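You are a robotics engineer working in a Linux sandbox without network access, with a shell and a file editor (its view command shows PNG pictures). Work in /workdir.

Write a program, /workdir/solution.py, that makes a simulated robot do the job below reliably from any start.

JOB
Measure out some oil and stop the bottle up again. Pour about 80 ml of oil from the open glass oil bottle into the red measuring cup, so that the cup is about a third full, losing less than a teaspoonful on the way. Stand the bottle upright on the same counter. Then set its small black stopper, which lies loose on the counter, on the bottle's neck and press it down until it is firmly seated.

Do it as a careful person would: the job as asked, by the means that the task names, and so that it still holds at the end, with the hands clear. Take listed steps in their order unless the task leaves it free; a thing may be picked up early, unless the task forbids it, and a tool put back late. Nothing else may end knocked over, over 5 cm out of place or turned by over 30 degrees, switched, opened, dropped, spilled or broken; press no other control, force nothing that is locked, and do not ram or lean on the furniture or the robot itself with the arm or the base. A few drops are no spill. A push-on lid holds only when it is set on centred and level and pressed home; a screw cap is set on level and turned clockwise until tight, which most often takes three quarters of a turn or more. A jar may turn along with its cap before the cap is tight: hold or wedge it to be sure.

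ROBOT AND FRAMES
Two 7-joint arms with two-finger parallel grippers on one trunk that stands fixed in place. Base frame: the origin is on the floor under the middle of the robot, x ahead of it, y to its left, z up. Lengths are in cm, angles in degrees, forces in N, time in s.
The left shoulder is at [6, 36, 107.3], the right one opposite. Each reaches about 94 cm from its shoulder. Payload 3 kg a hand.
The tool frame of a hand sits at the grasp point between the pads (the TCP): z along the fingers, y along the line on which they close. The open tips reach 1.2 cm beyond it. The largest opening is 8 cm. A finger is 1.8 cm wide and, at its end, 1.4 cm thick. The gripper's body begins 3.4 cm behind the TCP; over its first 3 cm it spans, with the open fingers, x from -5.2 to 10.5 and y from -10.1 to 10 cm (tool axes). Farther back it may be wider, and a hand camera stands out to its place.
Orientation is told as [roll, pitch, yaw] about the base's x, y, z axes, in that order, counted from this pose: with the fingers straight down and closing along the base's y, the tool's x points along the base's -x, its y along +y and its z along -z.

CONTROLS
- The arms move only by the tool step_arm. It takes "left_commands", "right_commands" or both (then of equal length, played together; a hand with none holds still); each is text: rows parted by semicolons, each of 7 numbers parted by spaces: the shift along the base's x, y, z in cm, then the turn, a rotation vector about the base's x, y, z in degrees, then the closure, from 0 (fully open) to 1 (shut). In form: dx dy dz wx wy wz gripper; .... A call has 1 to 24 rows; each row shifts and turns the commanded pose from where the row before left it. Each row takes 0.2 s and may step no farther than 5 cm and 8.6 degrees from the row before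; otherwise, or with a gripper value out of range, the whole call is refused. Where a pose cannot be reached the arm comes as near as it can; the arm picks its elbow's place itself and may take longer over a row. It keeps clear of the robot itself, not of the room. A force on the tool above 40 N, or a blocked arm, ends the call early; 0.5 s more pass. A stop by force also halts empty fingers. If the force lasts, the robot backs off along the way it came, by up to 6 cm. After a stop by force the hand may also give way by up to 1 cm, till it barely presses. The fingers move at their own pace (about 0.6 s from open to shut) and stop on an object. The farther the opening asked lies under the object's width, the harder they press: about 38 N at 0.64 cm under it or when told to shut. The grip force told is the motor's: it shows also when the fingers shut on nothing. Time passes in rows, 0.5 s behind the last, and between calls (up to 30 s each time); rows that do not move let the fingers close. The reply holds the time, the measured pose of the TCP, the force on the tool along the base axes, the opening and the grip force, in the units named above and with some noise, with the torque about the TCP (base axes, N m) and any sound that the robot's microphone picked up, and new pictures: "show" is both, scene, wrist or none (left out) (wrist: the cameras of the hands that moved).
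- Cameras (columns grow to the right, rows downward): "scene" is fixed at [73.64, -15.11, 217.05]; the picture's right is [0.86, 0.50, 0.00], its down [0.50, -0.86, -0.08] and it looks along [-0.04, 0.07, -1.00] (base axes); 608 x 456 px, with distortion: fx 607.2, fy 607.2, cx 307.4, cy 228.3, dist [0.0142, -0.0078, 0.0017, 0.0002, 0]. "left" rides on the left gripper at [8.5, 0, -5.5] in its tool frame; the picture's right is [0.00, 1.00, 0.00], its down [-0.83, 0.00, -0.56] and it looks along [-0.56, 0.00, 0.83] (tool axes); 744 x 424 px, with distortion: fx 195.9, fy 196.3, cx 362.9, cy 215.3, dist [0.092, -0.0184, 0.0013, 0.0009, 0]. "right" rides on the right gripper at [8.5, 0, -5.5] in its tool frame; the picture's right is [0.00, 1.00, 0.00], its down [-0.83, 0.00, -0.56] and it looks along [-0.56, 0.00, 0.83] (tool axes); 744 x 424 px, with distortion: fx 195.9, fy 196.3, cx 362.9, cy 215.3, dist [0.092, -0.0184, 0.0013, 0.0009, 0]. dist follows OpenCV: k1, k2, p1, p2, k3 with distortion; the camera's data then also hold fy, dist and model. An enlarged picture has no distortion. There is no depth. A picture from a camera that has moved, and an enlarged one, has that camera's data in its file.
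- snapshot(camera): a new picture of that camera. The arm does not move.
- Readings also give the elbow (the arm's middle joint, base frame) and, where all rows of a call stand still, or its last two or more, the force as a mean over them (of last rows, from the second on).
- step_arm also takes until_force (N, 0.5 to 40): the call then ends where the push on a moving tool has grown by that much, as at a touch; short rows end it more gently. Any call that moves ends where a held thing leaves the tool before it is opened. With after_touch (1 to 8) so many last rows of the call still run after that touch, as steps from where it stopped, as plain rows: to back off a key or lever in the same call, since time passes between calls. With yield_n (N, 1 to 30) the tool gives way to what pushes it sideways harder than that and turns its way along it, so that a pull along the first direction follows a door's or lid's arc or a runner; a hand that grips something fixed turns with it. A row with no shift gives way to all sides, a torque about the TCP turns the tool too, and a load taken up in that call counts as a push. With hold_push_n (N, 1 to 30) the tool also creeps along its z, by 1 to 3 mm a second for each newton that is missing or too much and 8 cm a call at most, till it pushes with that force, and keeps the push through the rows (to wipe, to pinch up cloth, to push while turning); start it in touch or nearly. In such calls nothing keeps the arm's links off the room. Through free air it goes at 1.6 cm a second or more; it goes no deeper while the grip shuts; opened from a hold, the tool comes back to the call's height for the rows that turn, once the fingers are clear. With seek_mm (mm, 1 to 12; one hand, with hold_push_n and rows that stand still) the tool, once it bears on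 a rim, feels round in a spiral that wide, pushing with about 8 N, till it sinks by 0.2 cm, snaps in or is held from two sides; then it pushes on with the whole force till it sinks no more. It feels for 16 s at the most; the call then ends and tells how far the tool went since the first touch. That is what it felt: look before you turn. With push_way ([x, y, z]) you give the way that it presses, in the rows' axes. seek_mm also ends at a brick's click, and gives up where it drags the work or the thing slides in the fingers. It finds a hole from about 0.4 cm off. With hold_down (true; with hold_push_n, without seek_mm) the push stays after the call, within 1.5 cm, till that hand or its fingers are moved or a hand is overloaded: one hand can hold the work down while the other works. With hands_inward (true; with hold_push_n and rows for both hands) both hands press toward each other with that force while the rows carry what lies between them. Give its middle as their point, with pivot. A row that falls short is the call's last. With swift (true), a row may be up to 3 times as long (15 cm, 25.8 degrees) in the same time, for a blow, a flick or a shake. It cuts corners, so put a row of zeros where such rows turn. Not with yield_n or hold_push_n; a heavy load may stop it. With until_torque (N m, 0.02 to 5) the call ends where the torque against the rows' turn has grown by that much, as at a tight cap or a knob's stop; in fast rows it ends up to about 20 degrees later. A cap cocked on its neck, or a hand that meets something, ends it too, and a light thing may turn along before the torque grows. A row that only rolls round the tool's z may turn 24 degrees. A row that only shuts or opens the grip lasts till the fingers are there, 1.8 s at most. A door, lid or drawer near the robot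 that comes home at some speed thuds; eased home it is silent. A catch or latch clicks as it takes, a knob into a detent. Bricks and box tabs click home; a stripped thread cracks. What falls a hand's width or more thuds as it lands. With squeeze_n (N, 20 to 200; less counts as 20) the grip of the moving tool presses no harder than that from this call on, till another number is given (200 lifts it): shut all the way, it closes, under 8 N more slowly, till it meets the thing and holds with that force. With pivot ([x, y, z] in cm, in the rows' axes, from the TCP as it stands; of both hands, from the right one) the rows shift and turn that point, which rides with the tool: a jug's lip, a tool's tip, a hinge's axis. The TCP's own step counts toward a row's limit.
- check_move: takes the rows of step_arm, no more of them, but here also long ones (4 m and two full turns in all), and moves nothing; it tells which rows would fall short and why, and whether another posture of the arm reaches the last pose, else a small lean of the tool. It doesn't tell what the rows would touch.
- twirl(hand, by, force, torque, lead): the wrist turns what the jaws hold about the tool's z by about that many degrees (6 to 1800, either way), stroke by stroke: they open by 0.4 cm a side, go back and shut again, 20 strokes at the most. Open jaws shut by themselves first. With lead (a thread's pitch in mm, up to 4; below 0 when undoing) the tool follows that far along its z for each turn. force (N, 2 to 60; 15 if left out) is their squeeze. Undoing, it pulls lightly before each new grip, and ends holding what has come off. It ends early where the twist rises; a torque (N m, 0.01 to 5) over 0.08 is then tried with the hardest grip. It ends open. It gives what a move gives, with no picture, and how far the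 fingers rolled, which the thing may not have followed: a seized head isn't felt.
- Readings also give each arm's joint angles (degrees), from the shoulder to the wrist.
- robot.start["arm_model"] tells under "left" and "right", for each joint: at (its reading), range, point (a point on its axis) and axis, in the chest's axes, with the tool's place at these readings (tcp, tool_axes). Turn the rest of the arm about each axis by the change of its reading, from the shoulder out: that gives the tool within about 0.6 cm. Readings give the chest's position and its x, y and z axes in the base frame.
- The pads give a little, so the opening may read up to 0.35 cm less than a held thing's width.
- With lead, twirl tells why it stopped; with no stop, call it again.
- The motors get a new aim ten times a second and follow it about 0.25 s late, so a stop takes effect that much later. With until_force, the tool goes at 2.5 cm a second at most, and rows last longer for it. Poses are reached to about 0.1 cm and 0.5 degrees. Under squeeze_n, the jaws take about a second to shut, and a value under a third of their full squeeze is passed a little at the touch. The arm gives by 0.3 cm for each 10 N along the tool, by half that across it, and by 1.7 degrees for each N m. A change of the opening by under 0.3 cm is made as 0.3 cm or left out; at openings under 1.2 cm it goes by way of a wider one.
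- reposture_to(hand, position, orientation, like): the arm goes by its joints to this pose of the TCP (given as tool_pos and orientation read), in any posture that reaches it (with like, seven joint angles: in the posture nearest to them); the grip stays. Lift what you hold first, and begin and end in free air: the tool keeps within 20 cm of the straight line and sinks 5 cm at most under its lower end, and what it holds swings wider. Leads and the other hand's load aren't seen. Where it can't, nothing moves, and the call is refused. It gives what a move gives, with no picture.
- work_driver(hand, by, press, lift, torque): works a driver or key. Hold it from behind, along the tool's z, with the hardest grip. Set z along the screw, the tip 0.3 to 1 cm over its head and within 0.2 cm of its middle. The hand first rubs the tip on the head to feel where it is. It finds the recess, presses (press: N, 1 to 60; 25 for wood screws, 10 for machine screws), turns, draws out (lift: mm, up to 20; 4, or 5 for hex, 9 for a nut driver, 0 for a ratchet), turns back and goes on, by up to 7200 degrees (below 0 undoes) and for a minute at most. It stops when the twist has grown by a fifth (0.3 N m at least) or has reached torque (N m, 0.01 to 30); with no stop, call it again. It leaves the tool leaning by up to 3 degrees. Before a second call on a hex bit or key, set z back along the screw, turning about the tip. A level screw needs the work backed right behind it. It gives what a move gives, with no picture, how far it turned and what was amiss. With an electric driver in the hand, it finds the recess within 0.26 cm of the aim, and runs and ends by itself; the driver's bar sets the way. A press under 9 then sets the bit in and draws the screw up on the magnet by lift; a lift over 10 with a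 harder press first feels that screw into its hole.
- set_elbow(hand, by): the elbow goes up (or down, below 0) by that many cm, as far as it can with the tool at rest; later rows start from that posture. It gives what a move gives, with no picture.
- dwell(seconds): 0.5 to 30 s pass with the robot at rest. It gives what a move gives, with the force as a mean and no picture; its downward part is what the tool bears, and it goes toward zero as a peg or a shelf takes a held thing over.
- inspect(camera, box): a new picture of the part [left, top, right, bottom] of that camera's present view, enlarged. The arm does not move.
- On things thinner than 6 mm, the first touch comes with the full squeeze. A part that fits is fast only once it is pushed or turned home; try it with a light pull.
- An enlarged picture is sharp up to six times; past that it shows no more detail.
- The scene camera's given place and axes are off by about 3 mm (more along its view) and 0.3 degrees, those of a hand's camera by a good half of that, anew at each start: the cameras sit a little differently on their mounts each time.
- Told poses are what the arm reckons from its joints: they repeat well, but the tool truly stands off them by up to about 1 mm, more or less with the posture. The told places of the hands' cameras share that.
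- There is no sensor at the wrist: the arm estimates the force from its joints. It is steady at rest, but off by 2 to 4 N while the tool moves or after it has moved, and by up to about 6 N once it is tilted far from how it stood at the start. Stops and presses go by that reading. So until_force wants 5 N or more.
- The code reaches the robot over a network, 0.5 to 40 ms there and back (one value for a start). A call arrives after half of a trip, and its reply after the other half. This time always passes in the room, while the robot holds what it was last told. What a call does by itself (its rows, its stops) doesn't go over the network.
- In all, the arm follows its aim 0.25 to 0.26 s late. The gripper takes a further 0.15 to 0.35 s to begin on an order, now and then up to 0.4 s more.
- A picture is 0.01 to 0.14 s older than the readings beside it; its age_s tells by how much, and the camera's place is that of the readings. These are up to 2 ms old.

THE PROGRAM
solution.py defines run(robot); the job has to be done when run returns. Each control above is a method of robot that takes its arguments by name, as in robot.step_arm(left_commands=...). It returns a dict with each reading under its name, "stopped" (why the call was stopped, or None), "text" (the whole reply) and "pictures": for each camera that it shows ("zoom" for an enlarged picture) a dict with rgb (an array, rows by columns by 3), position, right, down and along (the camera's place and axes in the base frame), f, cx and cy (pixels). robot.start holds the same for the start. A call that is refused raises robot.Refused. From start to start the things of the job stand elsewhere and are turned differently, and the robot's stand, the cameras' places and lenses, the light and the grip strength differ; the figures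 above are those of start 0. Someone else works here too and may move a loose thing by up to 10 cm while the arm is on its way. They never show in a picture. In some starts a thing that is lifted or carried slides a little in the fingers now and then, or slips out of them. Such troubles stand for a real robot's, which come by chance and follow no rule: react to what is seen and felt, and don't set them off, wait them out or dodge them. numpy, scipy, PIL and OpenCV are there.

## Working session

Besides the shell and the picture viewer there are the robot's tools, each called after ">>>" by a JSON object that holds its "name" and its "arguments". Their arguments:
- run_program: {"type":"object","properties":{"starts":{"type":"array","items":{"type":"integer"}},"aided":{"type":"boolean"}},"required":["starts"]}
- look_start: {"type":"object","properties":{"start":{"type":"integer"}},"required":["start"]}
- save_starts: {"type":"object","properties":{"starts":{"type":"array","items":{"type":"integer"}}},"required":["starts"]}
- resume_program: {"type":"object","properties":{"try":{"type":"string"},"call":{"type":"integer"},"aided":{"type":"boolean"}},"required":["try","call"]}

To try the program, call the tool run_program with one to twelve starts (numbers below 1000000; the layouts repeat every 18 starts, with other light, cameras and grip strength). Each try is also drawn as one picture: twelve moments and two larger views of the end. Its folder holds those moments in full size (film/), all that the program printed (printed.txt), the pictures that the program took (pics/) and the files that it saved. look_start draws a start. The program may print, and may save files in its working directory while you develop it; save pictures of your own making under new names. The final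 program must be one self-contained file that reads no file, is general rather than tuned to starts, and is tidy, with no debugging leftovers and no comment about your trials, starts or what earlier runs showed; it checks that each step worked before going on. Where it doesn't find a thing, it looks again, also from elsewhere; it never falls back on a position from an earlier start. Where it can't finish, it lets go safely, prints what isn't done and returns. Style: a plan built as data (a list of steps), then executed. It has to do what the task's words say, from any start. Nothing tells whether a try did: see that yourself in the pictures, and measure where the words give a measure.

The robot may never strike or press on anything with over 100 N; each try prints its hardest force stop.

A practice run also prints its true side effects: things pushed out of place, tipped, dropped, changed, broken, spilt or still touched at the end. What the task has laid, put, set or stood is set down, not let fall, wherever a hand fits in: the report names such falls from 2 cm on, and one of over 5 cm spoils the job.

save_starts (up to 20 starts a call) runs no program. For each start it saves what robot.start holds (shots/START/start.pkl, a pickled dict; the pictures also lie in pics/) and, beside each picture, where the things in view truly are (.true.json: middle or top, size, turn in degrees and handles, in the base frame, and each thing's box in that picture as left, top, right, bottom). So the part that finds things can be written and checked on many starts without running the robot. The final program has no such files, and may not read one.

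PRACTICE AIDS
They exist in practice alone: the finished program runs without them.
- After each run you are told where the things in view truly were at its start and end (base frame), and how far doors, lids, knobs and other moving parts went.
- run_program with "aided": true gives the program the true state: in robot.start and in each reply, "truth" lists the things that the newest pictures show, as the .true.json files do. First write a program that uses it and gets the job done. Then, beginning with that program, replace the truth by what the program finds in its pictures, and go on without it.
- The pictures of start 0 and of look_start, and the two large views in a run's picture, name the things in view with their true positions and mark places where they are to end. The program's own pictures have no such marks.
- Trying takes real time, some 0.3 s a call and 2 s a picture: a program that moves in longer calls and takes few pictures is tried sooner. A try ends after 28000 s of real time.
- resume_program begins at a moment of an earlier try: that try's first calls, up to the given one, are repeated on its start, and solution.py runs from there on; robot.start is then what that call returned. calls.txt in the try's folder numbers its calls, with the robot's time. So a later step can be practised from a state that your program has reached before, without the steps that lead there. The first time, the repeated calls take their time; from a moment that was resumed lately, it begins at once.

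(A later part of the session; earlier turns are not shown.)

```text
stop7 76.2 TCP [68.1, 0.98, 98.53] 5.02 B ([71.9, -7.6, 100.7], 0) C ([71.9, 16.1, 94.0], 0) S ([68.1, 1.0, 92.6], 0)
yaw -55 3.0805400660965248
slift 81.5 TCP [68.08, 0.94, 114.46] 2.43 B ([71.9, -7.6, 100.7], 0) C ([71.9, 16.1, 94.0], 0) S ([68.1, 0.9, 113.7], 1)
 left t 86.6 p [65.56, 6.9, 111.87] q [9.8, 7.5, 13.0, 110.8, 35.0, 40.9, -67.0] F [-1.7, 1.7, -1.8] T [-0.08, -0.25, -0.14] open 8.02 0.0 None
neckL 87.7 TCP [71.94, -7.58, 112.46] 2.43 B ([71.9, -7.6, 100.7], 0) C ([71.9, 16.1, 94.0], 0) S ([72.0, -7.5, 111.6], 1)
neckL2 87.7 TCP [71.94, -7.58, 112.46] 2.43 B ([71.9, -7.6, 100.7], 0) C ([71.9, 16.1, 94.0], 0) S ([72.0, -7.5, 111.6], 1)
neckR 87.7 TCP [71.94, -7.58, 112.46] 2.43 B ([71.9, -7.6, 100.7], 0) C ([71.9, 16.1, 94.0], 0) S ([72.0, -7.5, 111.6], 1)
snap right t 92.5 p [71.9, -7.64, 111.94] q [3.9, 21.9, 23.3, 88.0, -10.3, 56.7, 5.4] F [1.0, -1.1, 2.5] T [0.21, -0.08, 0.06] open 2.43 33.0 stopped in row 17 (right hand): the force on the tool changed by as much as was asked; the commanded pose now lies on the row's line, as far along as the tool got
press 92.5 TCP [71.9, -7.64, 111.94] 2.43 B ([72.0, -7.6, 100.8], 0) C ([71.9, 16.1, 94.0], 0) S ([71.9, -7.6, 111.1], 0)
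 right t 93.6 p [71.85, -7.64, 112.69] q [3.9, 21.8, 23.3, 87.1, -10.1, 57.9, 5.3] F [-0.7, -0.7, -2.7] T [0.1, -0.24, -0.04] open 2.43 33.6 None
end 99.2 TCP [71.79, -7.55, 121.46] 5.02 B ([71.9, -8.0, 100.7], 0) C ([71.9, 16.1, 94.0], 0) S ([71.9, -8.0, 111.1], 0)

start 4: the program ran to its end; ended at 98 s after 79 calls; force stops 0; side effects: none; picture: runs/009_start4/film.png
truly, at the start (base frame, cm): oil bottle middle [85.1, -11.3, 100.7], turned -132.0 degrees; measuring cup middle [72.6, 8.9, 94.0], turned -105.0 degrees; right counter top [85.0, -30.0, 91.5], turned -90.0 degrees; tea towel middle [81.0, -32.8, 91.8], its own corners [[64.3, -21.4, 91.6], [64.5, -21.9, 91.8], [65.2, -21.8, 91.9], [65.6, -21.8, 92.1]], 27% lying open; oil bottle stopper middle [61.9, -4.0, 92.6], turned -90.0 degrees; toaster cancel button middle [82.5, -53.0, 95.3], slid to -0.0 (shut 0.0, open 0.2)
truly, at the end (base frame, cm): oil bottle middle [78.4, -11.3, 100.7], turned -132.0 degrees; measuring cup middle [72.6, 8.9, 94.0], turned -105.0 degrees; right counter top [85.0, -30.0, 91.5], turned -90.0 degrees; oil bottle stopper middle [78.4, -11.3, 111.1], turned -86.0 degrees; salt mill top middle [87.1, 3.6, 102.7], turned to -0.0 degrees (shut 0.0, open 360.0); pepper mill top middle [87.4, 9.7, 102.7], turned to -0.0 degrees (shut 0.0, open 360.0); small cup middle [74.9, -0.5, 93.8], turned -90.0 degrees; salt mill middle [87.1, 3.6, 95.9], turned -90.0 degrees; canister lid middle [94.2, -0.4, 110.1], turned -90.0 degrees; pepper mill middle [87.4, 9.7, 95.9], turned -90.0 degrees; steel canister middle [94.2, -0.4, 100.5], turned -90.0 degrees; ladle middle [103.7, 3.7, 102.7], turned 82.0 degrees; cooking spoon middle [103.6, 0.3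, 104.7], turned 144.0 degrees; wooden spoon middle [105.5, -1.5, 106.2], turned 127.0 degrees; wooden spoon middle [105.8, 5.9, 105.0], turned -151.0 degrees; garlic bulb middle [98.2, -8.0, 96.7], turned -90.0 degrees
truly, parts that move: toaster cancel button slides from 0 (shut) to 2 (open) mm: -0 at the start, -0 to -0 on the way, -0 at the end; pepper mill top turns from 0 (shut) to 360 (open) degrees: -0 at the start, -0 to -0 on the way, -0 at the end; salt mill top turns from 0 (shut) to 360 (open) degrees: -0 at the start, -0 to -0 on the way, -0 at the end
([64.6, 0.7, 100.7], 88) C ([72.6, 8.9, 94.0], 0) S ([61.9, -4.0, 92.6], 0)
pour89 45.5 TCP [64.48, 0.58, 100.94] 5.26 B ([64.6, 0.7, 100.9], 89) C ([72.6, 8.9, 94.0], 0) S ([61.9, -4.0, 92.6], 0)
 right t 45.5 p [64.48, 0.58, 100.94] q [26.3, 23.3, 13.8, 102.0, -54.0, 52.6, -168.1] F [-1.2, 0.3, -3.2] T [0.02, -0.2, -0.03] open 5.26 23.2 None
done 47.9 TCP [65.29, 1.83, 104.79] 5.26 B ([65.4, 2.0, 104.9], 50) C ([72.6, 8.9, 94.0], 0) S ([61.9, -4.0, 92.6], 0)
back 51.4 TCP [78.64, -11.32, 108.59] 5.26 B ([78.7, -11.3, 108.8], 0) C ([72.6, 8.9, 94.0], 0) S ([61.9, -4.0, 92.6], 0)
  short right 1.54 0.1 stopped in row 11 (right hand): the force on the tool changed by as much as was asked; the commanded pose now lies on the row's line, as far along as the tool got
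stood 62.9 TCP [62.61, -9.96, 100.47] 7.96 B ([78.6, -11.3, 100.7], 0) C ([72.6, 8.9, 94.0], 0) S ([61.9, -4.0, 92.6], 0)
stop24 74.4 TCP [61.86, -4.02, 115.58] 4.98 B ([78.6, -11.3, 100.7], 0) C ([72.6, 8.9, 94.0], 0) S ([61.9, -4.0, 92.6], 0)
stop7 76.1 TCP [61.94, -4.09, 98.46] 4.98 B ([78.6, -11.3, 100.7], 0) C ([72.6, 8.9, 94.0], 0) S ([61.9, -4.0, 92.6], 0)
yaw 15 8.002903538823912
slift 81.7 TCP [61.91, -3.98, 114.51] 2.43 B ([78.6, -11.3, 100.7], 0) C ([72.6, 8.9, 94.0], 0) S ([61.9, -4.0, 113.8], 0)
 left t 85.4 p [73.44, 3.74, 111.83] q [8.9, 24.0, 14.9, 88.0, 26.9, 48.4, -64.2] F [0.2, -1.6, -0.7] T [0.15, 0.18, 0.07] open 8.0 0.0 None
neckL 86.5 TCP [78.62, -11.29, 112.38] 2.43 B ([78.6, -11.3, 100.7], 0) C ([72.6, 8.9, 94.0], 0) S ([78.7, -11.3, 111.7], 0)
neckL2 86.5 TCP [78.62, -11.29, 112.38] 2.43 B ([78.6, -11.3, 100.7], 0) C ([72.6, 8.9, 94.0], 0) S ([78.7, -11.3, 111.7], 0)
neckR 86.5 TCP [78.62, -11.29, 112.38] 2.43 B ([78.6, -11.3, 100.7], 0) C ([72.6, 8.9, 94.0], 0) S ([78.7, -11.3, 111.7], 0)
snap right t 91.5 p [78.6, -11.3, 111.81] q [15.7, 31.3, 4.4, 71.8, -2.7, 61.7, 1.3] F [-1.0, -1.1, 0.2] T [0.11, -0.15, 0.07] open 2.43 23.4 stopped in row 18 (right hand): the force on the tool changed by as much as was asked; the commanded pose now lies on the row's line, as far along as the tool got
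press 91.5 TCP [78.6, -11.3, 111.81] 2.43 B ([78.6, -11.3, 100.8], 0) C ([72.6, 8.9, 94.0], 0) S ([78.6, -11.3, 111.1], 0)
 right t 92.6 p [78.58, -11.31, 112.56] q [15.6, 31.8, 4.5, 69.6, -2.5, 64.1, 1.2] F [-0.9, 0.1, -4.2] T [0.05, -0.19, -0.14] open 2.43 23.2 None
end 97.7 TCP [78.57, -11.29, 121.4] 5.04 B ([78.4, -11.3, 100.7], 0) C ([72.6, 8.9, 94.0], 0) S ([78.4, -11.3, 111.1], 0)

start 5: the program ran to its end; ended at 98 s after 79 calls; force stops 0; side effects: none; picture: runs/009_start5/film.png
truly, at the start (base frame, cm): oil bottle middle [79.8, -18.2, 100.7], turned 39.0 degrees; measuring cup middle [85.2, 3.9, 94.0], turned -105.0 degrees; right counter top [95.0, -35.0, 91.5], turned -90.0 degrees
truly, at the end (base frame, cm): oil bottle middle [79.9, -18.4, 100.7], turned 44.0 degrees; measuring cup middle [85.2, 3.9, 94.0], turned -105.0 degrees; right counter top [95.0, -35.0, 91.5], turned -90.0 degrees; oil bottle stopper middle [79.9, -18.4, 111.1], turned -48.0 degrees; small cup middle [87.5, -5.5, 93.8], turned -90.0 degrees; salt mill top middle [99.7, -1.4, 102.7], turned to -0.0 degrees (shut 0.0, open 360.0); pepper mill top middle [100.0, 4.7, 102.7], turned to -0.0 degrees (shut 0.0, open 360.0); salt mill middle [99.7, -1.4, 95.9], turned -90.0 degrees; pepper mill middle [100.0, 4.7, 95.9], turned -90.0 degrees; canister lid middle [106.8, -5.4, 110.1], turned -90.0 degrees; steel canister middle [106.8, -5.4, 100.5], turned -90.0 degrees; ladle middle [116.3, -1.3, 102.7], turned 82.0 degrees; tea towel middle [91.0, -37.9, 91.8], its own corners [[74.3, -26.4, 91.6], [74.5, -26.9, 91.8], [75.1, -26.8, 91.9], [75.6, -26.8, 92.1]], 27% lying open; cooking spoon middle [116.2, -4.7, 104.7], turned 144.0 degrees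; garlic bulb middle [110.8, -13.0, 96.7], turned -90.0 degrees; garlic bulb middle [112.3, -18.0, 96.7], turned -20.0 degrees
truly, parts that move: pepper mill top turns from 0 (shut) to 360 (open) degrees: -0 at the start, -0 to -0 on the way, -0 at the end; salt mill top turns from 0 (shut) to 360 (open) degrees: -0 at the start, -0 to -0 on the way, -0 at the end; front right burner knob turns from 0 (shut) to 270 (open) degrees: 0 at the start, 0 to 0 on the way, 0 at the end
([77.2, -4.3, 100.7], 88) C ([85.2, 3.9, 94.0], 0) S ([74.5, -9.0, 92.6], 0)
pour89 43.6 TCP [77.08, -4.42, 100.98] 5.24 B ([77.2, -4.3, 100.9], 89) C ([85.2, 3.9, 94.0], 0) S ([74.5, -9.0, 92.6], 0)
 right t 43.6 p [77.08, -4.42, 100.98] q [21.9, 36.4, 9.4, 82.3, -50.8, 50.6, -181.3] F [0.8, 1.3, -3.2] T [-0.04, -0.01, -0.14] open 5.24 33.8 None
done 46.8 TCP [77.81, -3.11, 104.96] 5.24 B ([77.9, -3.0, 105.0], 50) C ([85.2, 3.9, 94.0], 0) S ([74.5, -9.0, 92.6], 0)
back 51.1 TCP [79.87, -18.23, 108.48] 5.24 B ([80.0, -18.2, 108.6], 0) C ([85.2, 3.9, 94.0], 0) S ([74.5, -9.0, 92.6], 0)
  short right 1.57 0.1 stopped in row 10 (right hand): the force on the tool changed by as much as was asked; the commanded pose now lies on the row's line, as far along as the tool got
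stood 62.5 TCP [63.83, -16.8, 100.52] 7.96 B ([79.9, -18.4, 100.7], 0) C ([85.2, 3.9, 94.0], 0) S ([74.5, -9.0, 92.6], 0)
stop24 74.2 TCP [74.52, -9.02, 115.61] 4.96 B ([79.9, -18.4, 100.7], 0) C ([85.2, 3.9, 94.0], 0) S ([74.5, -9.0, 92.6], 0)
stop7 75.9 TCP [74.5, -8.99, 98.52] 4.96 B ([79.9, -18.4, 100.7], 0) C ([85.2, 3.9, 94.0], 0) S ([74.5, -9.0, 92.6], 0)
yaw -30 3.2275917845629536
slift 81.3 TCP [74.5, -8.95, 114.47] 2.4 B ([79.9, -18.4, 100.7], 0) C ([85.2, 3.9, 94.0], 0) S ([74.5, -9.0, 113.5], 0)
 left t 86.4 p [76.17, -2.84, 111.89] q [12.8, 36.7, 16.9, 68.8, 20.8, 54.7, -61.2] F [-1.1, -0.1, 1.1] T [0.11, -0.07, -0.05] open 8.0 0.0 None
neckL 87.5 TCP [79.88, -18.43, 112.41] 2.4 B ([79.9, -18.4, 100.7], 0) C ([85.2, 3.9, 94.0], 0) S ([79.9, -18.4, 111.4], 1)
neckL2 87.5 TCP [79.88, -18.43, 112.41] 2.4 B ([79.9, -18.4, 100.7], 0) C ([85.2, 3.9, 94.0], 0) S ([79.9, -18.4, 111.4], 1)
neckR 87.5 TCP [79.88, -18.43, 112.41] 2.4 B ([79.9, -18.4, 100.7], 0) C ([85.2, 3.9, 94.0], 0) S ([79.9, -18.4, 111.4], 1)
snap right t 92.1 p [79.92, -18.41, 112.1] q [5.6, 29.8, 10.7, 74.4, -6.5, 60.8, 3.4] F [0.8, 1.2, 1.0] T [0.01, 0.17, -0.18] open 2.4 37.0 stopped in row 16 (right hand): the force on the tool changed by as much as was asked; the commanded pose now lies on the row's line, as far along as the tool got
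press 92.1 TCP [79.92, -18.41, 112.1] 2.4 B ([80.0, -18.4, 100.8], 0) C ([85.2, 3.9, 94.0], 0) S ([79.9, -18.4, 111.1], 0)
 right t 93.2 p [79.97, -18.44, 112.75] q [5.8, 30.3, 10.6, 72.1, -6.7, 63.2, 3.3] F [0.3, 0.7, -3.6] T [-0.01, 0.07, -0.13] open 2.4 36.9 None
end 98.3 TCP [79.89, -18.43, 121.5] 5.0 B ([79.9, -18.4, 100.7], 0) C ([85.2, 3.9, 94.0], 0) S ([79.9, -18.4, 111.1], 0)

start 6: the program ran to its end; ended at 100 s after 79 calls; force stops 0; side effects: none; picture: runs/009_start6/film.png
truly, at the start (base frame, cm): oil bottle middle [93.1, -8.2, 100.7], turned 122.0 degrees; measuring cup middle [82.9, 13.9, 94.0], turned -105.0 degrees; right counter top [95.0, -25.0, 91.5], turned -90.0 degrees; oil bottle stopper middle [72.2, 1.0, 92.6], turned -90.0 degrees; small cup middle [85.2, 4.5, 93.8], turned -90.0 degrees; pepper mill top middle [97.7, 14.7, 102.7], turned to -0.0 degrees (shut 0.0, open 360.0)
truly, at the end (base frame, cm): oil bottle middle [77.5, -8.2, 100.7], turned 122.0 degrees; measuring cup middle [82.9, 13.9, 94.0], turned -105.0 degrees; right counter top [95.0, -25.0, 91.5], turned -90.0 degrees; oil bottle stopper middle [77.5, -8.2, 111.1], turned -39.0 degrees; small cup middle [85.2, 4.5, 93.8], turned -90.0 degrees; salt mill top middle [97.4, 8.6, 102.7], turned to -0.0 degrees (shut 0.0, open 360.0); pepper mill top middle [97.7, 14.7, 102.7], turned to -0.0 degrees (shut 0.0, open 360.0); salt mill middle [97.4, 8.6, 95.9], turned -90.0 degrees; pepper mill middle [97.7, 14.7, 95.9], turned -90.0 degrees; canister lid middle [104.5, 4.6, 110.1], turned -90.0 degrees; steel canister middle [104.5, 4.6, 100.5], turned -90.0 degrees; tea towel middle [91.0, -27.9, 91.8], its own corners [[74.3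, -16.4, 91.6], [74.5, -16.9, 91.8], [75.2, -16.8, 91.9], [75.6, -16.8, 92.1]], 27% lying open; cooking spoon middle [113.9, 5.3, 104.7], turned 144.0 degrees; ladle middle [114.0, 8.7, 102.7], turned 82.0 degrees; garlic bulb middle [108.5, -3.0, 96.7], turned -90.0 degrees; garlic bulb middle [110.0, -8.0, 96.7], turned -20.0 degrees
truly, parts that move: pepper mill top turns from 0 (shut) to 360 (open) degrees: -0 at the start, -0 to -0 on the way, -0 at the end; salt mill top turns from 0 (shut) to 360 (open) degrees: -0 at the start, -0 to -0 on the way, -0 at the end
.77] 5.26 B ([74.9, 5.8, 100.8], 88) C ([82.9, 13.9, 94.0], 0) S ([72.2, 1.0, 92.6], 0)
pour89 45.8 TCP [74.75, 5.51, 100.91] 5.26 B ([74.8, 5.8, 101.0], 89) C ([82.9, 13.9, 94.0], 0) S ([72.2, 1.0, 92.6], 0)
 right t 45.8 p [74.75, 5.51, 100.91] q [25.2, 45.4, 18.9, 68.4, -56.2, 62.3, -177.7] F [0.0, -0.6, -3.7] T [0.08, -0.08, -0.08] open 5.26 26.7 None
done 48.2 TCP [75.56, 6.9, 104.94] 5.26 B ([75.6, 7.1, 105.1], 50) C ([82.9, 13.9, 94.0], 0) S ([72.2, 1.0, 92.6], 0)
back 52.0 TCP [77.62, -8.28, 108.52] 5.26 B ([77.6, -8.2, 108.8], 0) C ([82.9, 13.9, 94.0], 0) S ([72.2, 1.0, 92.6], 0)
  short right 1.5 0.1 stopped in row 10 (right hand): the force on the tool changed by as much as was asked; the commanded pose now lies on the row's line, as far along as the tool got
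stood 63.7 TCP [61.71, -6.79, 100.44] 7.98 B ([77.7, -8.2, 100.7], 0) C ([82.9, 13.9, 94.0], 0) S ([72.2, 1.0, 92.6], 0)
stop24 75.7 TCP [72.17, 1.0, 115.49] 4.98 B ([77.7, -8.2, 100.7], 0) C ([82.9, 13.9, 94.0], 0) S ([72.2, 1.0, 92.6], 0)
stop7 77.4 TCP [72.28, 0.95, 98.46] 4.98 B ([77.7, -8.2, 100.7], 0) C ([82.9, 13.9, 94.0], 0) S ([72.2, 1.0, 92.6], 0)
yaw -30 3.2146508323078216
slift 82.9 TCP [72.16, 0.95, 114.38] 2.44 B ([77.7, -8.2, 100.7], 0) C ([82.9, 13.9, 94.0], 0) S ([72.2, 1.0, 113.6], 1)
 left t 87.1 p [71.98, 6.56, 111.87] q [0.6, 19.5, 21.9, 95.6, 26.7, 45.3, -64.6] F [0.6, -1.4, -1.9] T [0.12, -0.17, 0.09] open 8.01 0.1 None
neckL 88.2 TCP [77.69, -8.19, 112.38] 2.44 B ([77.7, -8.2, 100.7], 0) C ([82.9, 13.9, 94.0], 0) S ([77.7, -8.1, 111.6], 1)
neckL2 88.2 TCP [77.69, -8.19, 112.38] 2.44 B ([77.7, -8.2, 100.7], 0) C ([82.9, 13.9, 94.0], 0) S ([77.7, -8.1, 111.6], 1)
neckR 88.2 TCP [77.69, -8.19, 112.38] 2.44 B ([77.7, -8.2, 100.7], 0) C ([82.9, 13.9, 94.0], 0) S ([77.7, -8.1, 111.6], 1)
snap right t 93.1 p [77.73, -8.32, 111.86] q [9.1, 32.6, 17.2, 70.9, -11.1, 62.4, 4.6] F [-1.3, -0.9, 1.1] T [-0.15, -0.05, -0.21] open 2.44 27.2 stopped in row 17 (right hand): the force on the tool changed by as much as was asked; the commanded pose now lies on the row's line, as far along as the tool got
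press 93.1 TCP [77.73, -8.32, 111.86] 2.44 B ([77.7, -8.2, 100.8], 0) C ([82.9, 13.9, 94.0], 0) S ([77.8, -8.2, 111.1], 0)
 right t 94.2 p [77.67, -8.31, 112.58] q [9.3, 32.9, 17.2, 69.4, -10.8, 64.1, 4.4] F [0.4, -1.1, -4.7] T [0.12, -0.14, -0.2] open 2.44 27.5 None
end 99.5 TCP [77.67, -8.19, 121.41] 5.04 B ([77.5, -8.2, 100.7], 0) C ([82.9, 13.9, 94.0], 0) S ([77.5, -8.2, 111.1], 0)

start 7: the program ran to its end; ended at 100 s after 79 calls; force stops 0; side effects: none; picture: runs/009_start7/film.png
truly, at the start (base frame, cm): oil bottle middle [88.5, -16.2, 100.7], turned -25.0 degrees; measuring cup middle [81.2, 9.7, 94.0], turned 85.0 degrees; right counter top [95.0, -30.0, 91.5], turned -90.0 degrees
truly, at the end (base frame, cm): oil bottle middle [80.0, -16.4, 100.7], turned -28.0 degrees; measuring cup middle [81.2, 9.7, 94.0], turned 85.0 degrees; right counter top [95.0, -30.0, 91.5], turned -90.0 degrees; oil bottle stopper middle [80.0, -16.4, 111.1], turned -60.0 degrees; small cup middle [86.2, -0.5, 93.8], turned -90.0 degrees; salt mill top middle [98.4, 3.6, 102.7], turned to -0.0 degrees (shut 0.0, open 360.0); pepper mill top middle [98.7, 9.7, 102.7], turned to -0.0 degrees (shut 0.0, open 360.0); salt mill middle [98.4, 3.6, 95.9], turned -90.0 degrees; canister lid middle [105.5, -0.4, 110.1], turned -90.0 degrees; pepper mill middle [98.7, 9.7, 95.9], turned -90.0 degrees; steel canister middle [105.5, -0.4, 100.5], turned -90.0 degrees; tea towel middle [91.0, -32.9, 91.8], its own corners [[74.3, -21.4, 91.6], [74.5, -21.9, 91.8], [75.1, -21.8, 91.9], [75.6, -21.8, 92.1]], 27% lying open; ladle middle [115.0, 3.7, 102.7], turned 82.0 degrees; cooking spoon middle [114.9, 0.3, 104.7], turned 144.0 degrees; garlic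 bulb middle [109.5, -8.0, 96.7], turned -90.0 degrees; mortar middle [110.2, -10.5, 96.0], turned -90.0 degrees
truly, parts that move: pepper mill top turns from 0 (shut) to 360 (open) degrees: -0 at the start, -0 to -0 on the way, -0 at the end; salt mill top turns from 0 (shut) to 360 (open) degrees: -0 at the start, -0 to -0 on the way, -0 at the end
([78.9, 0.4, 100.7], 88) C ([81.2, 9.7, 94.0], 0) S ([73.2, -4.0, 92.6], 0)
pour89 45.9 TCP [78.84, 0.31, 100.98] 5.29 B ([78.9, 0.4, 101.0], 89) C ([81.2, 9.7, 94.0], 0) S ([73.2, -4.0, 92.6], 0)
 right t 45.9 p [78.84, 0.31, 100.98] q [22.8, 46.0, 14.6, 66.9, -52.2, 58.6, -183.5] F [0.4, 0.7, -2.8] T [0.03, 0.17, -0.08] open 5.29 38.4 None
done 48.3 TCP [79.69, 1.66, 104.81] 5.29 B ([79.7, 1.7, 104.9], 50) C ([81.2, 9.7, 94.0], 0) S ([73.2, -4.0, 92.6], 0)
back 51.9 TCP [80.03, -16.21, 108.58] 5.29 B ([80.0, -16.2, 108.7], 0) C ([81.2, 9.7, 94.0], 0) S ([73.2, -4.0, 92.6], 0)
  short right 1.65 0.2 stopped in row 10 (right hand): the force on the tool changed by as much as was asked; the commanded pose now lies on the row's line, as far along as the tool got
stood 63.5 TCP [64.0, -14.83, 100.53] 7.97 B ([80.1, -16.2, 100.7], 0) C ([81.2, 9.7, 94.0], 0) S ([73.2, -4.0, 92.6], 0)
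stop24 75.6 TCP [73.15, -3.96, 115.6] 4.96 B ([80.1, -16.2, 100.7], 0) C ([81.2, 9.7, 94.0], 0) S ([73.2, -4.0, 92.6], 0)
stop7 77.4 TCP [73.26, -4.01, 98.43] 4.96 B ([80.1, -16.2, 100.7], 0) C ([81.2, 9.7, 94.0], 0) S ([73.2, -4.0, 92.6], 0)
yaw -15 3.6583400038764697
slift 82.8 TCP [73.22, -4.02, 114.45] 2.43 B ([80.1, -16.2, 100.7], 0) C ([81.2, 9.7, 94.0], 0) S ([73.2, -4.0, 113.8], 1)
 left t 87.0 p [75.96, -0.84, 111.81] q [10.4, 34.0, 17.7, 73.5, 21.6, 53.1, -61.7] F [0.7, -1.2, -2.5] T [0.11, 0.03, 0.03] open 8.01 0.1 None
neckL 88.2 TCP [80.12, -16.14, 112.47] 2.43 B ([80.1, -16.2, 100.7], 0) C ([81.2, 9.7, 94.0], 0) S ([80.1, -16.2, 111.9], 0)
neckL2 88.2 TCP [80.12, -16.14, 112.47] 2.43 B ([80.1, -16.2, 100.7], 0) C ([81.2, 9.7, 94.0], 0) S ([80.1, -16.2, 111.8], 0)
neckR 88.2 TCP [80.12, -16.14, 112.47] 2.43 B ([80.1, -16.2, 100.7], 0) C ([81.2, 9.7, 94.0], 0) S ([80.1, -16.2, 111.8], 0)
snap right t 93.6 p [80.14, -16.16, 111.73] q [8.0, 31.6, 9.9, 71.9, -6.1, 61.4, 3.0] F [2.0, 1.3, 1.0] T [-0.17, 0.3, 0.02] open 2.43 39.9 stopped in row 20 (right hand): the force on the tool changed by as much as was asked; the commanded pose now lies on the row's line, as far along as the tool got
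press 93.6 TCP [80.14, -16.16, 111.73] 2.43 B ([80.1, -16.2, 100.8], 0) C ([81.2, 9.7, 94.0], 0) S ([80.1, -16.1, 111.1], 0)
 right t 94.8 p [80.17, -16.12, 112.37] q [8.2, 32.0, 9.8, 70.0, -6.3, 63.4, 3.1] F [1.4, -0.1, -3.2] T [0.04, 0.26, 0.23] open 2.43 40.6 None
end 100.1 TCP [79.99, -16.2, 121.56] 5.03 B ([80.0, -16.4, 100.7], 0) C ([81.2, 9.7, 94.0], 0) S ([80.0, -16.4, 111.1], 0)

start 8: the program ran to its end; ended at 96 s after 79 calls; force stops 0; side effects: none; picture: runs/009_start8/film.png
truly, at the start (base frame, cm): oil bottle middle [69.6, -11.5, 100.7], turned -48.0 degrees; measuring cup middle [74.9, 13.9, 94.0], turned -105.0 degrees; right counter top [85.0, -25.0, 91.5], turned -90.0 degrees
truly, at the end (base frame, cm): oil bottle middle [70.4, -11.6, 100.7], turned -56.0 degrees; measuring cup middle [74.9, 13.9, 94.0], turned -105.0 degrees; right counter top [85.0, -25.0, 91.5], turned -90.0 degrees; oil bottle stopper middle [70.4, -11.6, 111.1], turned -55.0 degrees; small cup middle [77.2, 4.5, 93.8], turned -90.0 degrees; salt mill top middle [89.4, 8.6, 102.7], turned to -0.0 degrees (shut 0.0, open 360.0); pepper mill top middle [89.7, 14.7, 102.7], turned to -0.0 degrees (shut 0.0, open 360.0); salt mill middle [89.4, 8.6, 95.9], turned -90.0 degrees; pepper mill middle [89.7, 14.7, 95.9], turned -90.0 degrees; canister lid middle [96.5, 4.6, 110.1], turned -90.0 degrees; steel canister middle [96.5, 4.6, 100.5], turned -90.0 degrees; tea towel middle [81.0, -27.8, 91.8], its own corners [[64.3, -16.4, 91.6], [64.5, -16.9, 91.8], [65.2, -16.8, 91.9], [65.6, -16.8, 92.1]], 27% lying open; ladle middle [106.0, 8.7, 102.7], turned 82.0 degrees; cooking spoon middle [105.9, 5.3, 104.7], turned 144.0 degrees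; garlic bulb middle [100.5, -3.0, 96.7], turned -90.0 degrees; garlic bulb middle [102.0, -8.0, 96.7], turned -20.0 degrees
truly, parts that move: pepper mill top turns from 0 (shut) to 360 (open) degrees: -0 at the start, -0 to -0 on the way, -0 at the end; salt mill top turns from 0 (shut) to 360 (open) degrees: -0 at the start, -0 to -0 on the way, -0 at the end; front right burner knob turns from 0 (shut) to 270 (open) degrees: 0 at the start, 0 to 0 on the way, 0 at the end; toaster cancel button slides from 0 (shut) to 2 (open) mm: -0 at the start, -0 to -0 on the way, -0 at the end
6, 100.7], 88) C ([74.9, 13.9, 94.0], 0) S ([64.2, 1.0, 92.6], 0)
pour89 43.9 TCP [66.79, 5.55, 100.89] 5.28 B ([66.9, 5.6, 100.8], 89) C ([74.9, 13.9, 94.0], 0) S ([64.2, 1.0, 92.6], 0)
 right t 43.9 p [66.79, 5.55, 100.89] q [25.2, 33.0, 20.2, 88.1, -56.2, 60.2, -168.9] F [0.1, -0.3, -5.6] T [-0.12, -0.13, 0.13] open 5.28 28.8 None
done 46.4 TCP [67.58, 6.85, 104.85] 5.28 B ([67.8, 6.9, 104.9], 50) C ([74.9, 13.9, 94.0], 0) S ([64.2, 1.0, 92.6], 0)
back 50.1 TCP [69.7, -11.45, 108.47] 5.25 B ([70.0, -11.5, 108.1], 2) C ([74.9, 13.9, 94.0], 0) S ([64.2, 1.0, 92.6], 0)
  short right 2.25 0.3 stopped in row 7 (right hand): the force on the tool changed by as much as was asked; the commanded pose now lies on the row's line, as far along as the tool got
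stood 60.7 TCP [53.67, -10.14, 100.42] 7.96 B ([70.4, -11.5, 100.7], 0) C ([74.9, 13.9, 94.0], 0) S ([64.2, 1.0, 92.6], 0)
stop24 72.6 TCP [64.16, 1.01, 115.52] 4.94 B ([70.4, -11.5, 100.7], 0) C ([74.9, 13.9, 94.0], 0) S ([64.2, 1.0, 92.6], 0)
stop7 74.3 TCP [64.28, 0.95, 98.5] 4.94 B ([70.4, -11.5, 100.7], 0) C ([74.9, 13.9, 94.0], 0) S ([64.2, 1.0, 92.6], 0)
yaw -15 3.0920224615487806
slift 80.6 TCP [64.12, 0.94, 114.46] 2.42 B ([70.4, -11.5, 100.7], 0) C ([74.9, 13.9, 94.0], 0) S ([64.1, 1.0, 113.7], 0)
 left t 84.1 p [64.75, 3.35, 111.86] q [12.0, 8.9, 14.2, 109.2, 33.9, 40.3, -65.5] F [0.0, 2.0, -2.5] T [-0.31, -0.09, 0.08] open 8.01 0.1 None
neckL 85.2 TCP [70.42, -11.53, 112.44] 2.42 B ([70.4, -11.5, 100.7], 0) C ([74.9, 13.9, 94.0], 0) S ([70.4, -11.5, 111.7], 0)
neckL2 85.2 TCP [70.42, -11.53, 112.44] 2.42 B ([70.4, -11.5, 100.7], 0) C ([74.9, 13.9, 94.0], 0) S ([70.4, -11.5, 111.7], 0)
neckR 85.2 TCP [70.42, -11.53, 112.44] 2.42 B ([70.4, -11.5, 100.7], 0) C ([74.9, 13.9, 94.0], 0) S ([70.4, -11.5, 111.7], 0)
snap right t 90.1 p [70.41, -11.54, 111.84] q [11.0, 15.4, 11.1, 96.0, -4.0, 53.8, 2.4] F [-0.3, -0.5, 1.1] T [0.02, 0.23, -0.04] open 2.42 30.9 stopped in row 17 (right hand): the force on the tool changed by as much as was asked; the commanded pose now lies on the row's line, as far along as the tool got
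press 90.1 TCP [70.41, -11.54, 111.84] 2.42 B ([70.4, -11.6, 100.8], 0) C ([74.9, 13.9, 94.0], 0) S ([70.4, -11.5, 111.1], 0)
 right t 91.3 p [70.43, -11.54, 112.61] q [11.0, 15.2, 11.1, 95.0, -3.9, 55.1, 2.3] F [0.8, 1.0, -5.1] T [-0.13, 0.08, -0.1] open 2.42 30.7 None
end 96.2 TCP [70.34, -11.52, 121.51] 5.02 B ([70.4, -11.6, 100.7], 0) C ([74.9, 13.9, 94.0], 0) S ([70.4, -11.6, 111.1], 0)

start 9: the program ran to its end; ended at 97 s after 79 calls; force stops 0; side effects: none; picture: runs/009_start9/film.png
truly, at the start (base frame, cm): oil bottle middle [88.0, -14.5, 100.7], turned 170.0 degrees; measuring cup middle [74.2, 10.2, 94.0], turned 94.0 degrees; right counter top [90.0, -30.0, 91.5], turned -90.0 degrees; pepper mill top middle [91.9, 9.7, 102.7], turned to -0.0 degrees (shut 0.0, open 360.0); salt mill top middle [91.6, 3.6, 102.7], turned to -0.0 degrees (shut 0.0, open 360.0); pepper mill middle [91.9, 9.7, 95.9], turned -90.0 degrees; small cup middle [79.4, -0.5, 93.8], turned -90.0 degrees; oil bottle stopper middle [66.4, -4.0, 92.6], turned -90.0 degrees; salt mill middle [91.6, 3.6, 95.9], turned -90.0 degrees; canister lid middle [98.7, -0.4, 110.1], turned -90.0 degrees
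truly, at the end (base frame, cm): oil bottle middle [79.4, -14.5, 100.7], turned 170.0 degrees; measuring cup middle [74.2, 10.2, 94.0], turned 94.0 degrees; right counter top [90.0, -30.0, 91.5], turned -90.0 degrees; oil bottle stopper middle [79.4, -14.5, 111.1], turned -89.0 degrees; small cup middle [79.4, -0.5, 93.8], turned -90.0 degrees; salt mill top middle [91.6, 3.6, 102.7], turned to -0.0 degrees (shut 0.0, open 360.0); pepper mill top middle [91.9, 9.7, 102.7], turned to -0.0 degrees (shut 0.0, open 360.0); salt mill middle [91.6, 3.6, 95.9], turned -90.0 degrees; canister lid middle [98.7, -0.4, 110.1], turned -90.0 degrees; pepper mill middle [91.9, 9.7, 95.9], turned -90.0 degrees; steel canister middle [98.7, -0.4, 100.5], turned -90.0 degrees; ladle middle [108.2, 3.7, 102.7], turned 82.0 degrees; cooking spoon middle [108.1, 0.3, 104.7], turned 144.0 degrees; garlic bulb middle [102.7, -8.0, 96.7], turned -90.0 degrees; wooden spoon middle [110.0, -1.5, 106.2], turned 127.0 degrees; wooden spoon middle [110.3, 5.8, 105.0], turned -151.0 degrees
truly, parts that move: pepper mill top turns from 0 (shut) to 360 (open) degrees: -0 at the start, -0 to -0 on the way, -0 at the end; salt mill top turns from 0 (shut) to 360 (open) degrees: -0 at the start, -0 to -0 on the way, -0 at the end; front right burner knob turns from 0 (shut) to 270 (open) degrees: 0 at the start, 0 to 0 on the way, 0 at the end
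.7], 88) C ([74.2, 10.2, 94.0], 0) S ([66.4, -4.0, 92.6], 0)
pour89 44.7 TCP [71.83, 1.34, 100.94] 5.31 B ([71.9, 1.6, 101.0], 89) C ([74.2, 10.2, 94.0], 0) S ([66.4, -4.0, 92.6], 0)
 right t 44.7 p [71.83, 1.34, 100.94] q [25.1, 34.3, 13.4, 85.4, -52.8, 54.9, -175.2] F [-1.9, -0.9, -3.7] T [0.11, -0.24, 0.19] open 5.31 27.2 None
done 47.0 TCP [72.63, 2.54, 104.87] 5.31 B ([72.7, 2.7, 105.0], 50) C ([74.2, 10.2, 94.0], 0) S ([66.4, -4.0, 92.6], 0)
back 50.6 TCP [79.58, -14.45, 108.46] 5.31 B ([79.5, -14.4, 108.7], 0) C ([74.2, 10.2, 94.0], 0) S ([66.4, -4.0, 92.6], 0)
  short right 1.5 0.1 stopped in row 12 (right hand): the force on the tool changed by as much as was asked; the commanded pose now lies on the row's line, as far along as the tool got
stood 62.3 TCP [63.53, -13.16, 100.51] 8.0 B ([79.5, -14.5, 100.7], 0) C ([74.2, 10.2, 94.0], 0) S ([66.4, -4.0, 92.6], 0)
stop24 73.3 TCP [66.38, -4.01, 115.51] 5.0 B ([79.5, -14.5, 100.7], 0) C ([74.2, 10.2, 94.0], 0) S ([66.4, -4.0, 92.6], 0)
stop7 75.1 TCP [66.39, -3.97, 98.49] 5.0 B ([79.5, -14.5, 100.7], 0) C ([74.2, 10.2, 94.0], 0) S ([66.4, -4.0, 92.6], 0)
yaw 15 4.622502561546349
slift 80.6 TCP [66.47, -4.01, 114.52] 2.44 B ([79.5, -14.5, 100.7], 0) C ([74.2, 10.2, 94.0], 0) S ([66.5, -4.0, 113.9], 0)
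 left t 84.5 p [75.02, 0.74, 111.9] q [6.3, 30.6, 21.4, 79.6, 20.7, 50.2, -61.1] F [0.4, 0.7, -0.1] T [-0.06, -0.07, -0.02] open 8.0 0.0 None
neckL 85.6 TCP [79.48, -14.57, 112.31] 2.44 B ([79.5, -14.5, 100.7], 0) C ([74.2, 10.2, 94.0], 0) S ([79.6, -14.5, 111.6], 0)
neckL2 85.6 TCP [79.48, -14.57, 112.31] 2.44 B ([79.5, -14.5, 100.7], 0) C ([74.2, 10.2, 94.0], 0) S ([79.6, -14.5, 111.6], 0)
neckR 85.6 TCP [79.48, -14.57, 112.31] 2.44 B ([79.5, -14.5, 100.7], 0) C ([74.2, 10.2, 94.0], 0) S ([79.6, -14.5, 111.6], 0)
snap right t 90.7 p [79.45, -14.53, 111.77] q [13.9, 30.7, 3.3, 72.8, -2.2, 61.0, 1.1] F [-0.4, -0.3, 2.6] T [-0.04, -0.25, 0.12] open 2.44 27.3 stopped in row 19 (right hand): the force on the tool changed by as much as was asked; the commanded pose now lies on the row's line, as far along as the tool got
press 90.7 TCP [79.45, -14.53, 111.77] 2.44 B ([79.5, -14.5, 100.8], 0) C ([74.2, 10.2, 94.0], 0) S ([79.5, -14.5, 111.1], 0)
 right t 91.8 p [79.48, -14.51, 112.51] q [13.9, 31.1, 3.4, 70.8, -2.1, 63.0, 1.0] F [-1.1, -1.0, -1.9] T [0.1, -0.08, 0.04] open 2.44 26.8 None
end 96.7 TCP [79.51, -14.49, 121.55] 5.04 B ([79.4, -14.5, 100.7], 0) C ([74.2, 10.2, 94.0], 0) S ([79.4, -14.5, 111.1], 0)

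start 10: the program ran to its end; ended at 97 s after 79 calls; force stops 0; side effects: none; picture: runs/009_start10/film.png
truly, at the start (base frame, cm): oil bottle middle [73.1, -12.5, 100.7], turned 18.0 degrees; measuring cup middle [74.3, 11.1, 94.0], turned -100.0 degrees; right counter top [90.0, -30.0, 91.5], turned -90.0 degrees
truly, at the end (base frame, cm): oil bottle middle [73.1, -12.5, 100.7], turned 20.0 degrees; measuring cup middle [74.3, 11.1, 94.0], turned -100.0 degrees; right counter top [90.0, -30.0, 91.5], turned -90.0 degrees; oil bottle stopper middle [73.1, -12.5, 111.1], turned -36.0 degrees; small cup middle [80.6, -0.5, 93.8], turned -90.0 degrees; salt mill top middle [92.8, 3.6, 102.7], turned to 0.0 degrees (shut 0.0, open 360.0); pepper mill top middle [93.1, 9.7, 102.7], turned to -0.0 degrees (shut 0.0, open 360.0); salt mill middle [92.8, 3.6, 95.9], turned -90.0 degrees; pepper mill middle [93.1, 9.7, 95.9], turned -90.0 degrees; canister lid middle [99.9, -0.4, 110.1], turned -90.0 degrees; steel canister middle [99.9, -0.4, 100.5], turned -90.0 degrees; tea towel middle [86.0, -32.8, 91.8], its own corners [[69.3, -21.4, 91.6], [69.5, -21.9, 91.8], [70.2, -21.8, 91.9], [70.6, -21.8, 92.1]], 27% lying open; cooking spoon middle [109.3, 0.3, 104.7], turned 144.0 degrees; ladle middle [109.4, 3.7, 102.7], turned 82.0 degrees; garlic bulb middle [103.9, -8.0, 96.7], turned -90.0 degrees; garlic bulb middle [105.4, -13.0, 96.7], turned -20.0 degrees
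truly, parts that move: pepper mill top turns from 0 (shut) to 360 (open) degrees: -0 at the start, -0 to -0 on the way, -0 at the end; salt mill top turns from 0 (shut) to 360 (open) degrees: 0 at the start, 0 to 0 on the way, 0 at the end
, 88) C ([74.3, 11.1, 94.0], 0) S ([67.6, -4.0, 92.6], 0)
pour89 44.7 TCP [66.13, 2.55, 100.98] 5.26 B ([66.2, 2.7, 101.0], 89) C ([74.3, 11.1, 94.0], 0) S ([67.6, -4.0, 92.6], 0)
 right t 44.7 p [66.13, 2.55, 100.98] q [24.2, 27.9, 17.8, 95.5, -55.4, 55.7, -168.5] F [0.5, 2.7, -3.9] T [-0.14, -0.09, -0.14] open 5.26 20.3 None
done 47.0 TCP [66.89, 3.77, 104.82] 5.26 B ([67.0, 3.9, 105.0], 50) C ([74.3, 11.1, 94.0], 0) S ([67.6, -4.0, 92.6], 0)
back 50.6 TCP [73.05, -12.38, 108.56] 5.26 B ([73.0, -12.4, 108.8], 0) C ([74.3, 11.1, 94.0], 0) S ([67.6, -4.0, 92.6], 0)
  short right 1.53 0.2 stopped in row 10 (right hand): the force on the tool changed by as much as was asked; the commanded pose now lies on the row's line, as far along as the tool got
stood 62.1 TCP [57.2, -11.13, 100.43] 7.95 B ([73.2, -12.5, 100.7], 0) C ([74.3, 11.1, 94.0], 0) S ([67.6, -4.0, 92.6], 0)
stop24 73.0 TCP [67.68, -4.19, 115.52] 4.96 B ([73.2, -12.5, 100.7], 0) C ([74.3, 11.1, 94.0], 0) S ([67.6, -4.0, 92.6], 0)
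stop7 74.8 TCP [67.57, -3.95, 98.53] 4.96 B ([73.2, -12.5, 100.7], 0) C ([74.3, 11.1, 94.0], 0) S ([67.6, -4.0, 92.6], 0)
yaw -35 3.310771498532775
slift 80.2 TCP [67.61, -4.05, 114.49] 2.46 B ([73.2, -12.5, 100.7], 0) C ([74.3, 11.1, 94.0], 0) S ([67.6, -4.0, 113.8], 2)
 left t 84.5 p [67.9, 2.44, 111.87] q [12.5, 15.2, 13.3, 100.5, 31.3, 44.0, -64.9] F [1.3, 0.7, 0.7] T [-0.27, 0.21, 0.04] open 8.0 0.1 None
neckL 85.7 TCP [73.25, -12.54, 112.46] 2.46 B ([73.2, -12.5, 100.7], 0) C ([74.3, 11.1, 94.0], 0) S ([73.2, -12.6, 111.8], 2)
neckL2 85.7 TCP [73.25, -12.54, 112.46] 2.46 B ([73.2, -12.5, 100.7], 0) C ([74.3, 11.1, 94.0], 0) S ([73.2, -12.6, 111.7], 2)
neckR 85.7 TCP [73.25, -12.54, 112.46] 2.46 B ([73.2, -12.5, 100.7], 0) C ([74.3, 11.1, 94.0], 0) S ([73.2, -12.6, 111.7], 2)
snap right t 90.9 p [73.24, -12.43, 111.74] q [7.4, 19.8, 14.0, 90.3, -6.5, 54.9, 3.8] F [-0.2, 1.1, -0.7] T [-0.02, -0.05, 0.19] open 2.46 21.2 stopped in row 19 (right hand): the force on the tool changed by as much as was asked; the commanded pose now lies on the row's line, as far along as the tool got
press 90.9 TCP [73.24, -12.43, 111.74] 2.46 B ([73.2, -12.5, 100.8], 0) C ([74.3, 11.1, 94.0], 0) S ([73.2, -12.5, 111.1], 0)
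 right t 92.0 p [73.23, -12.39, 112.47] q [7.5, 20.0, 14.1, 88.7, -6.3, 57.0, 3.8] F [0.7, 1.0, -3.6] T [0.08, -0.04, -0.11] open 2.46 20.9 None
end 97.3 TCP [73.24, -12.57, 121.54] 4.96 B ([73.1, -12.5, 100.7], 0) C ([74.3, 11.1, 94.0], 0) S ([73.1, -12.5, 111.1], 0)

start 11: the program ran to its end; ended at 101 s after 79 calls; force stops 0; side effects: none; picture: runs/009_start11/film.png
truly, at the start (base frame, cm): oil bottle middle [78.4, -17.2, 100.7], turned 67.0 degrees; measuring cup middle [72.9, 8.9, 94.0], turned -105.0 degrees; right counter top [85.0, -30.0, 91.5], turned -90.0 degrees; oil bottle stopper middle [62.2, -4.0, 92.6], turned -90.0 degrees; tea towel middle [81.0, -32.8, 91.8], its own corners [[64.3, -21.4, 91.6], [64.5, -21.9, 91.8], [65.1, -21.8, 91.9], [65.6, -21.8, 92.1]], 27% lying open
truly, at the end (base frame, cm): oil bottle middle [78.5, -17.1, 100.7], turned 67.0 degrees; measuring cup middle [72.9, 8.9, 94.0], turned -105.0 degrees; right counter top [85.0, -30.0, 91.5], turned -90.0 degrees; oil bottle stopper middle [78.5, -17.1, 111.1], turned -90.0 degrees; salt mill top middle [87.4, 3.6, 102.7], turned to -0.0 degrees (shut 0.0, open 360.0); small cup middle [75.2, -0.5, 93.8], turned -90.0 degrees; pepper mill top middle [87.7, 9.7, 102.7], turned to -0.0 degrees (shut 0.0, open 360.0); canister lid middle [94.5, -0.4, 110.1], turned -90.0 degrees; salt mill middle [87.4, 3.6, 95.9], turned -90.0 degrees; steel canister middle [94.5, -0.4, 100.5], turned -90.0 degrees; pepper mill middle [87.7, 9.7, 95.9], turned -90.0 degrees; ladle middle [104.0, 3.7, 102.7], turned 82.0 degrees; cooking spoon middle [103.9, 0.3, 104.7], turned 144.0 degrees; garlic bulb middle [98.5, -8.0, 96.7], turned -90.0 degrees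; mortar middle [99.2, -10.5, 96.0], turned -90.0 degrees; wooden spoon middle [105.8, -1.5, 106.2], turned 127.0 degrees
truly, parts that move: pepper mill top turns from 0 (shut) to 360 (open) degrees: -0 at the start, -0 to -0 on the way, -0 at the end; salt mill top turns from 0 (shut) to 360 (open) degrees: -0 at the start, -0 to -0 on the way, -0 at the end; toaster cancel button slides from 0 (shut) to 2 (open) mm: -0 at the start, -0 to -0 on the way, -0 at the end
[64.9, 0.8, 100.7], 88) C ([72.9, 8.9, 94.0], 0) S ([62.2, -4.0, 92.6], 0)
pour89 47.1 TCP [64.75, 0.51, 100.91] 5.33 B ([64.9, 0.7, 100.8], 89) C ([72.9, 8.9, 94.0], 0) S ([62.2, -4.0, 92.6], 0)
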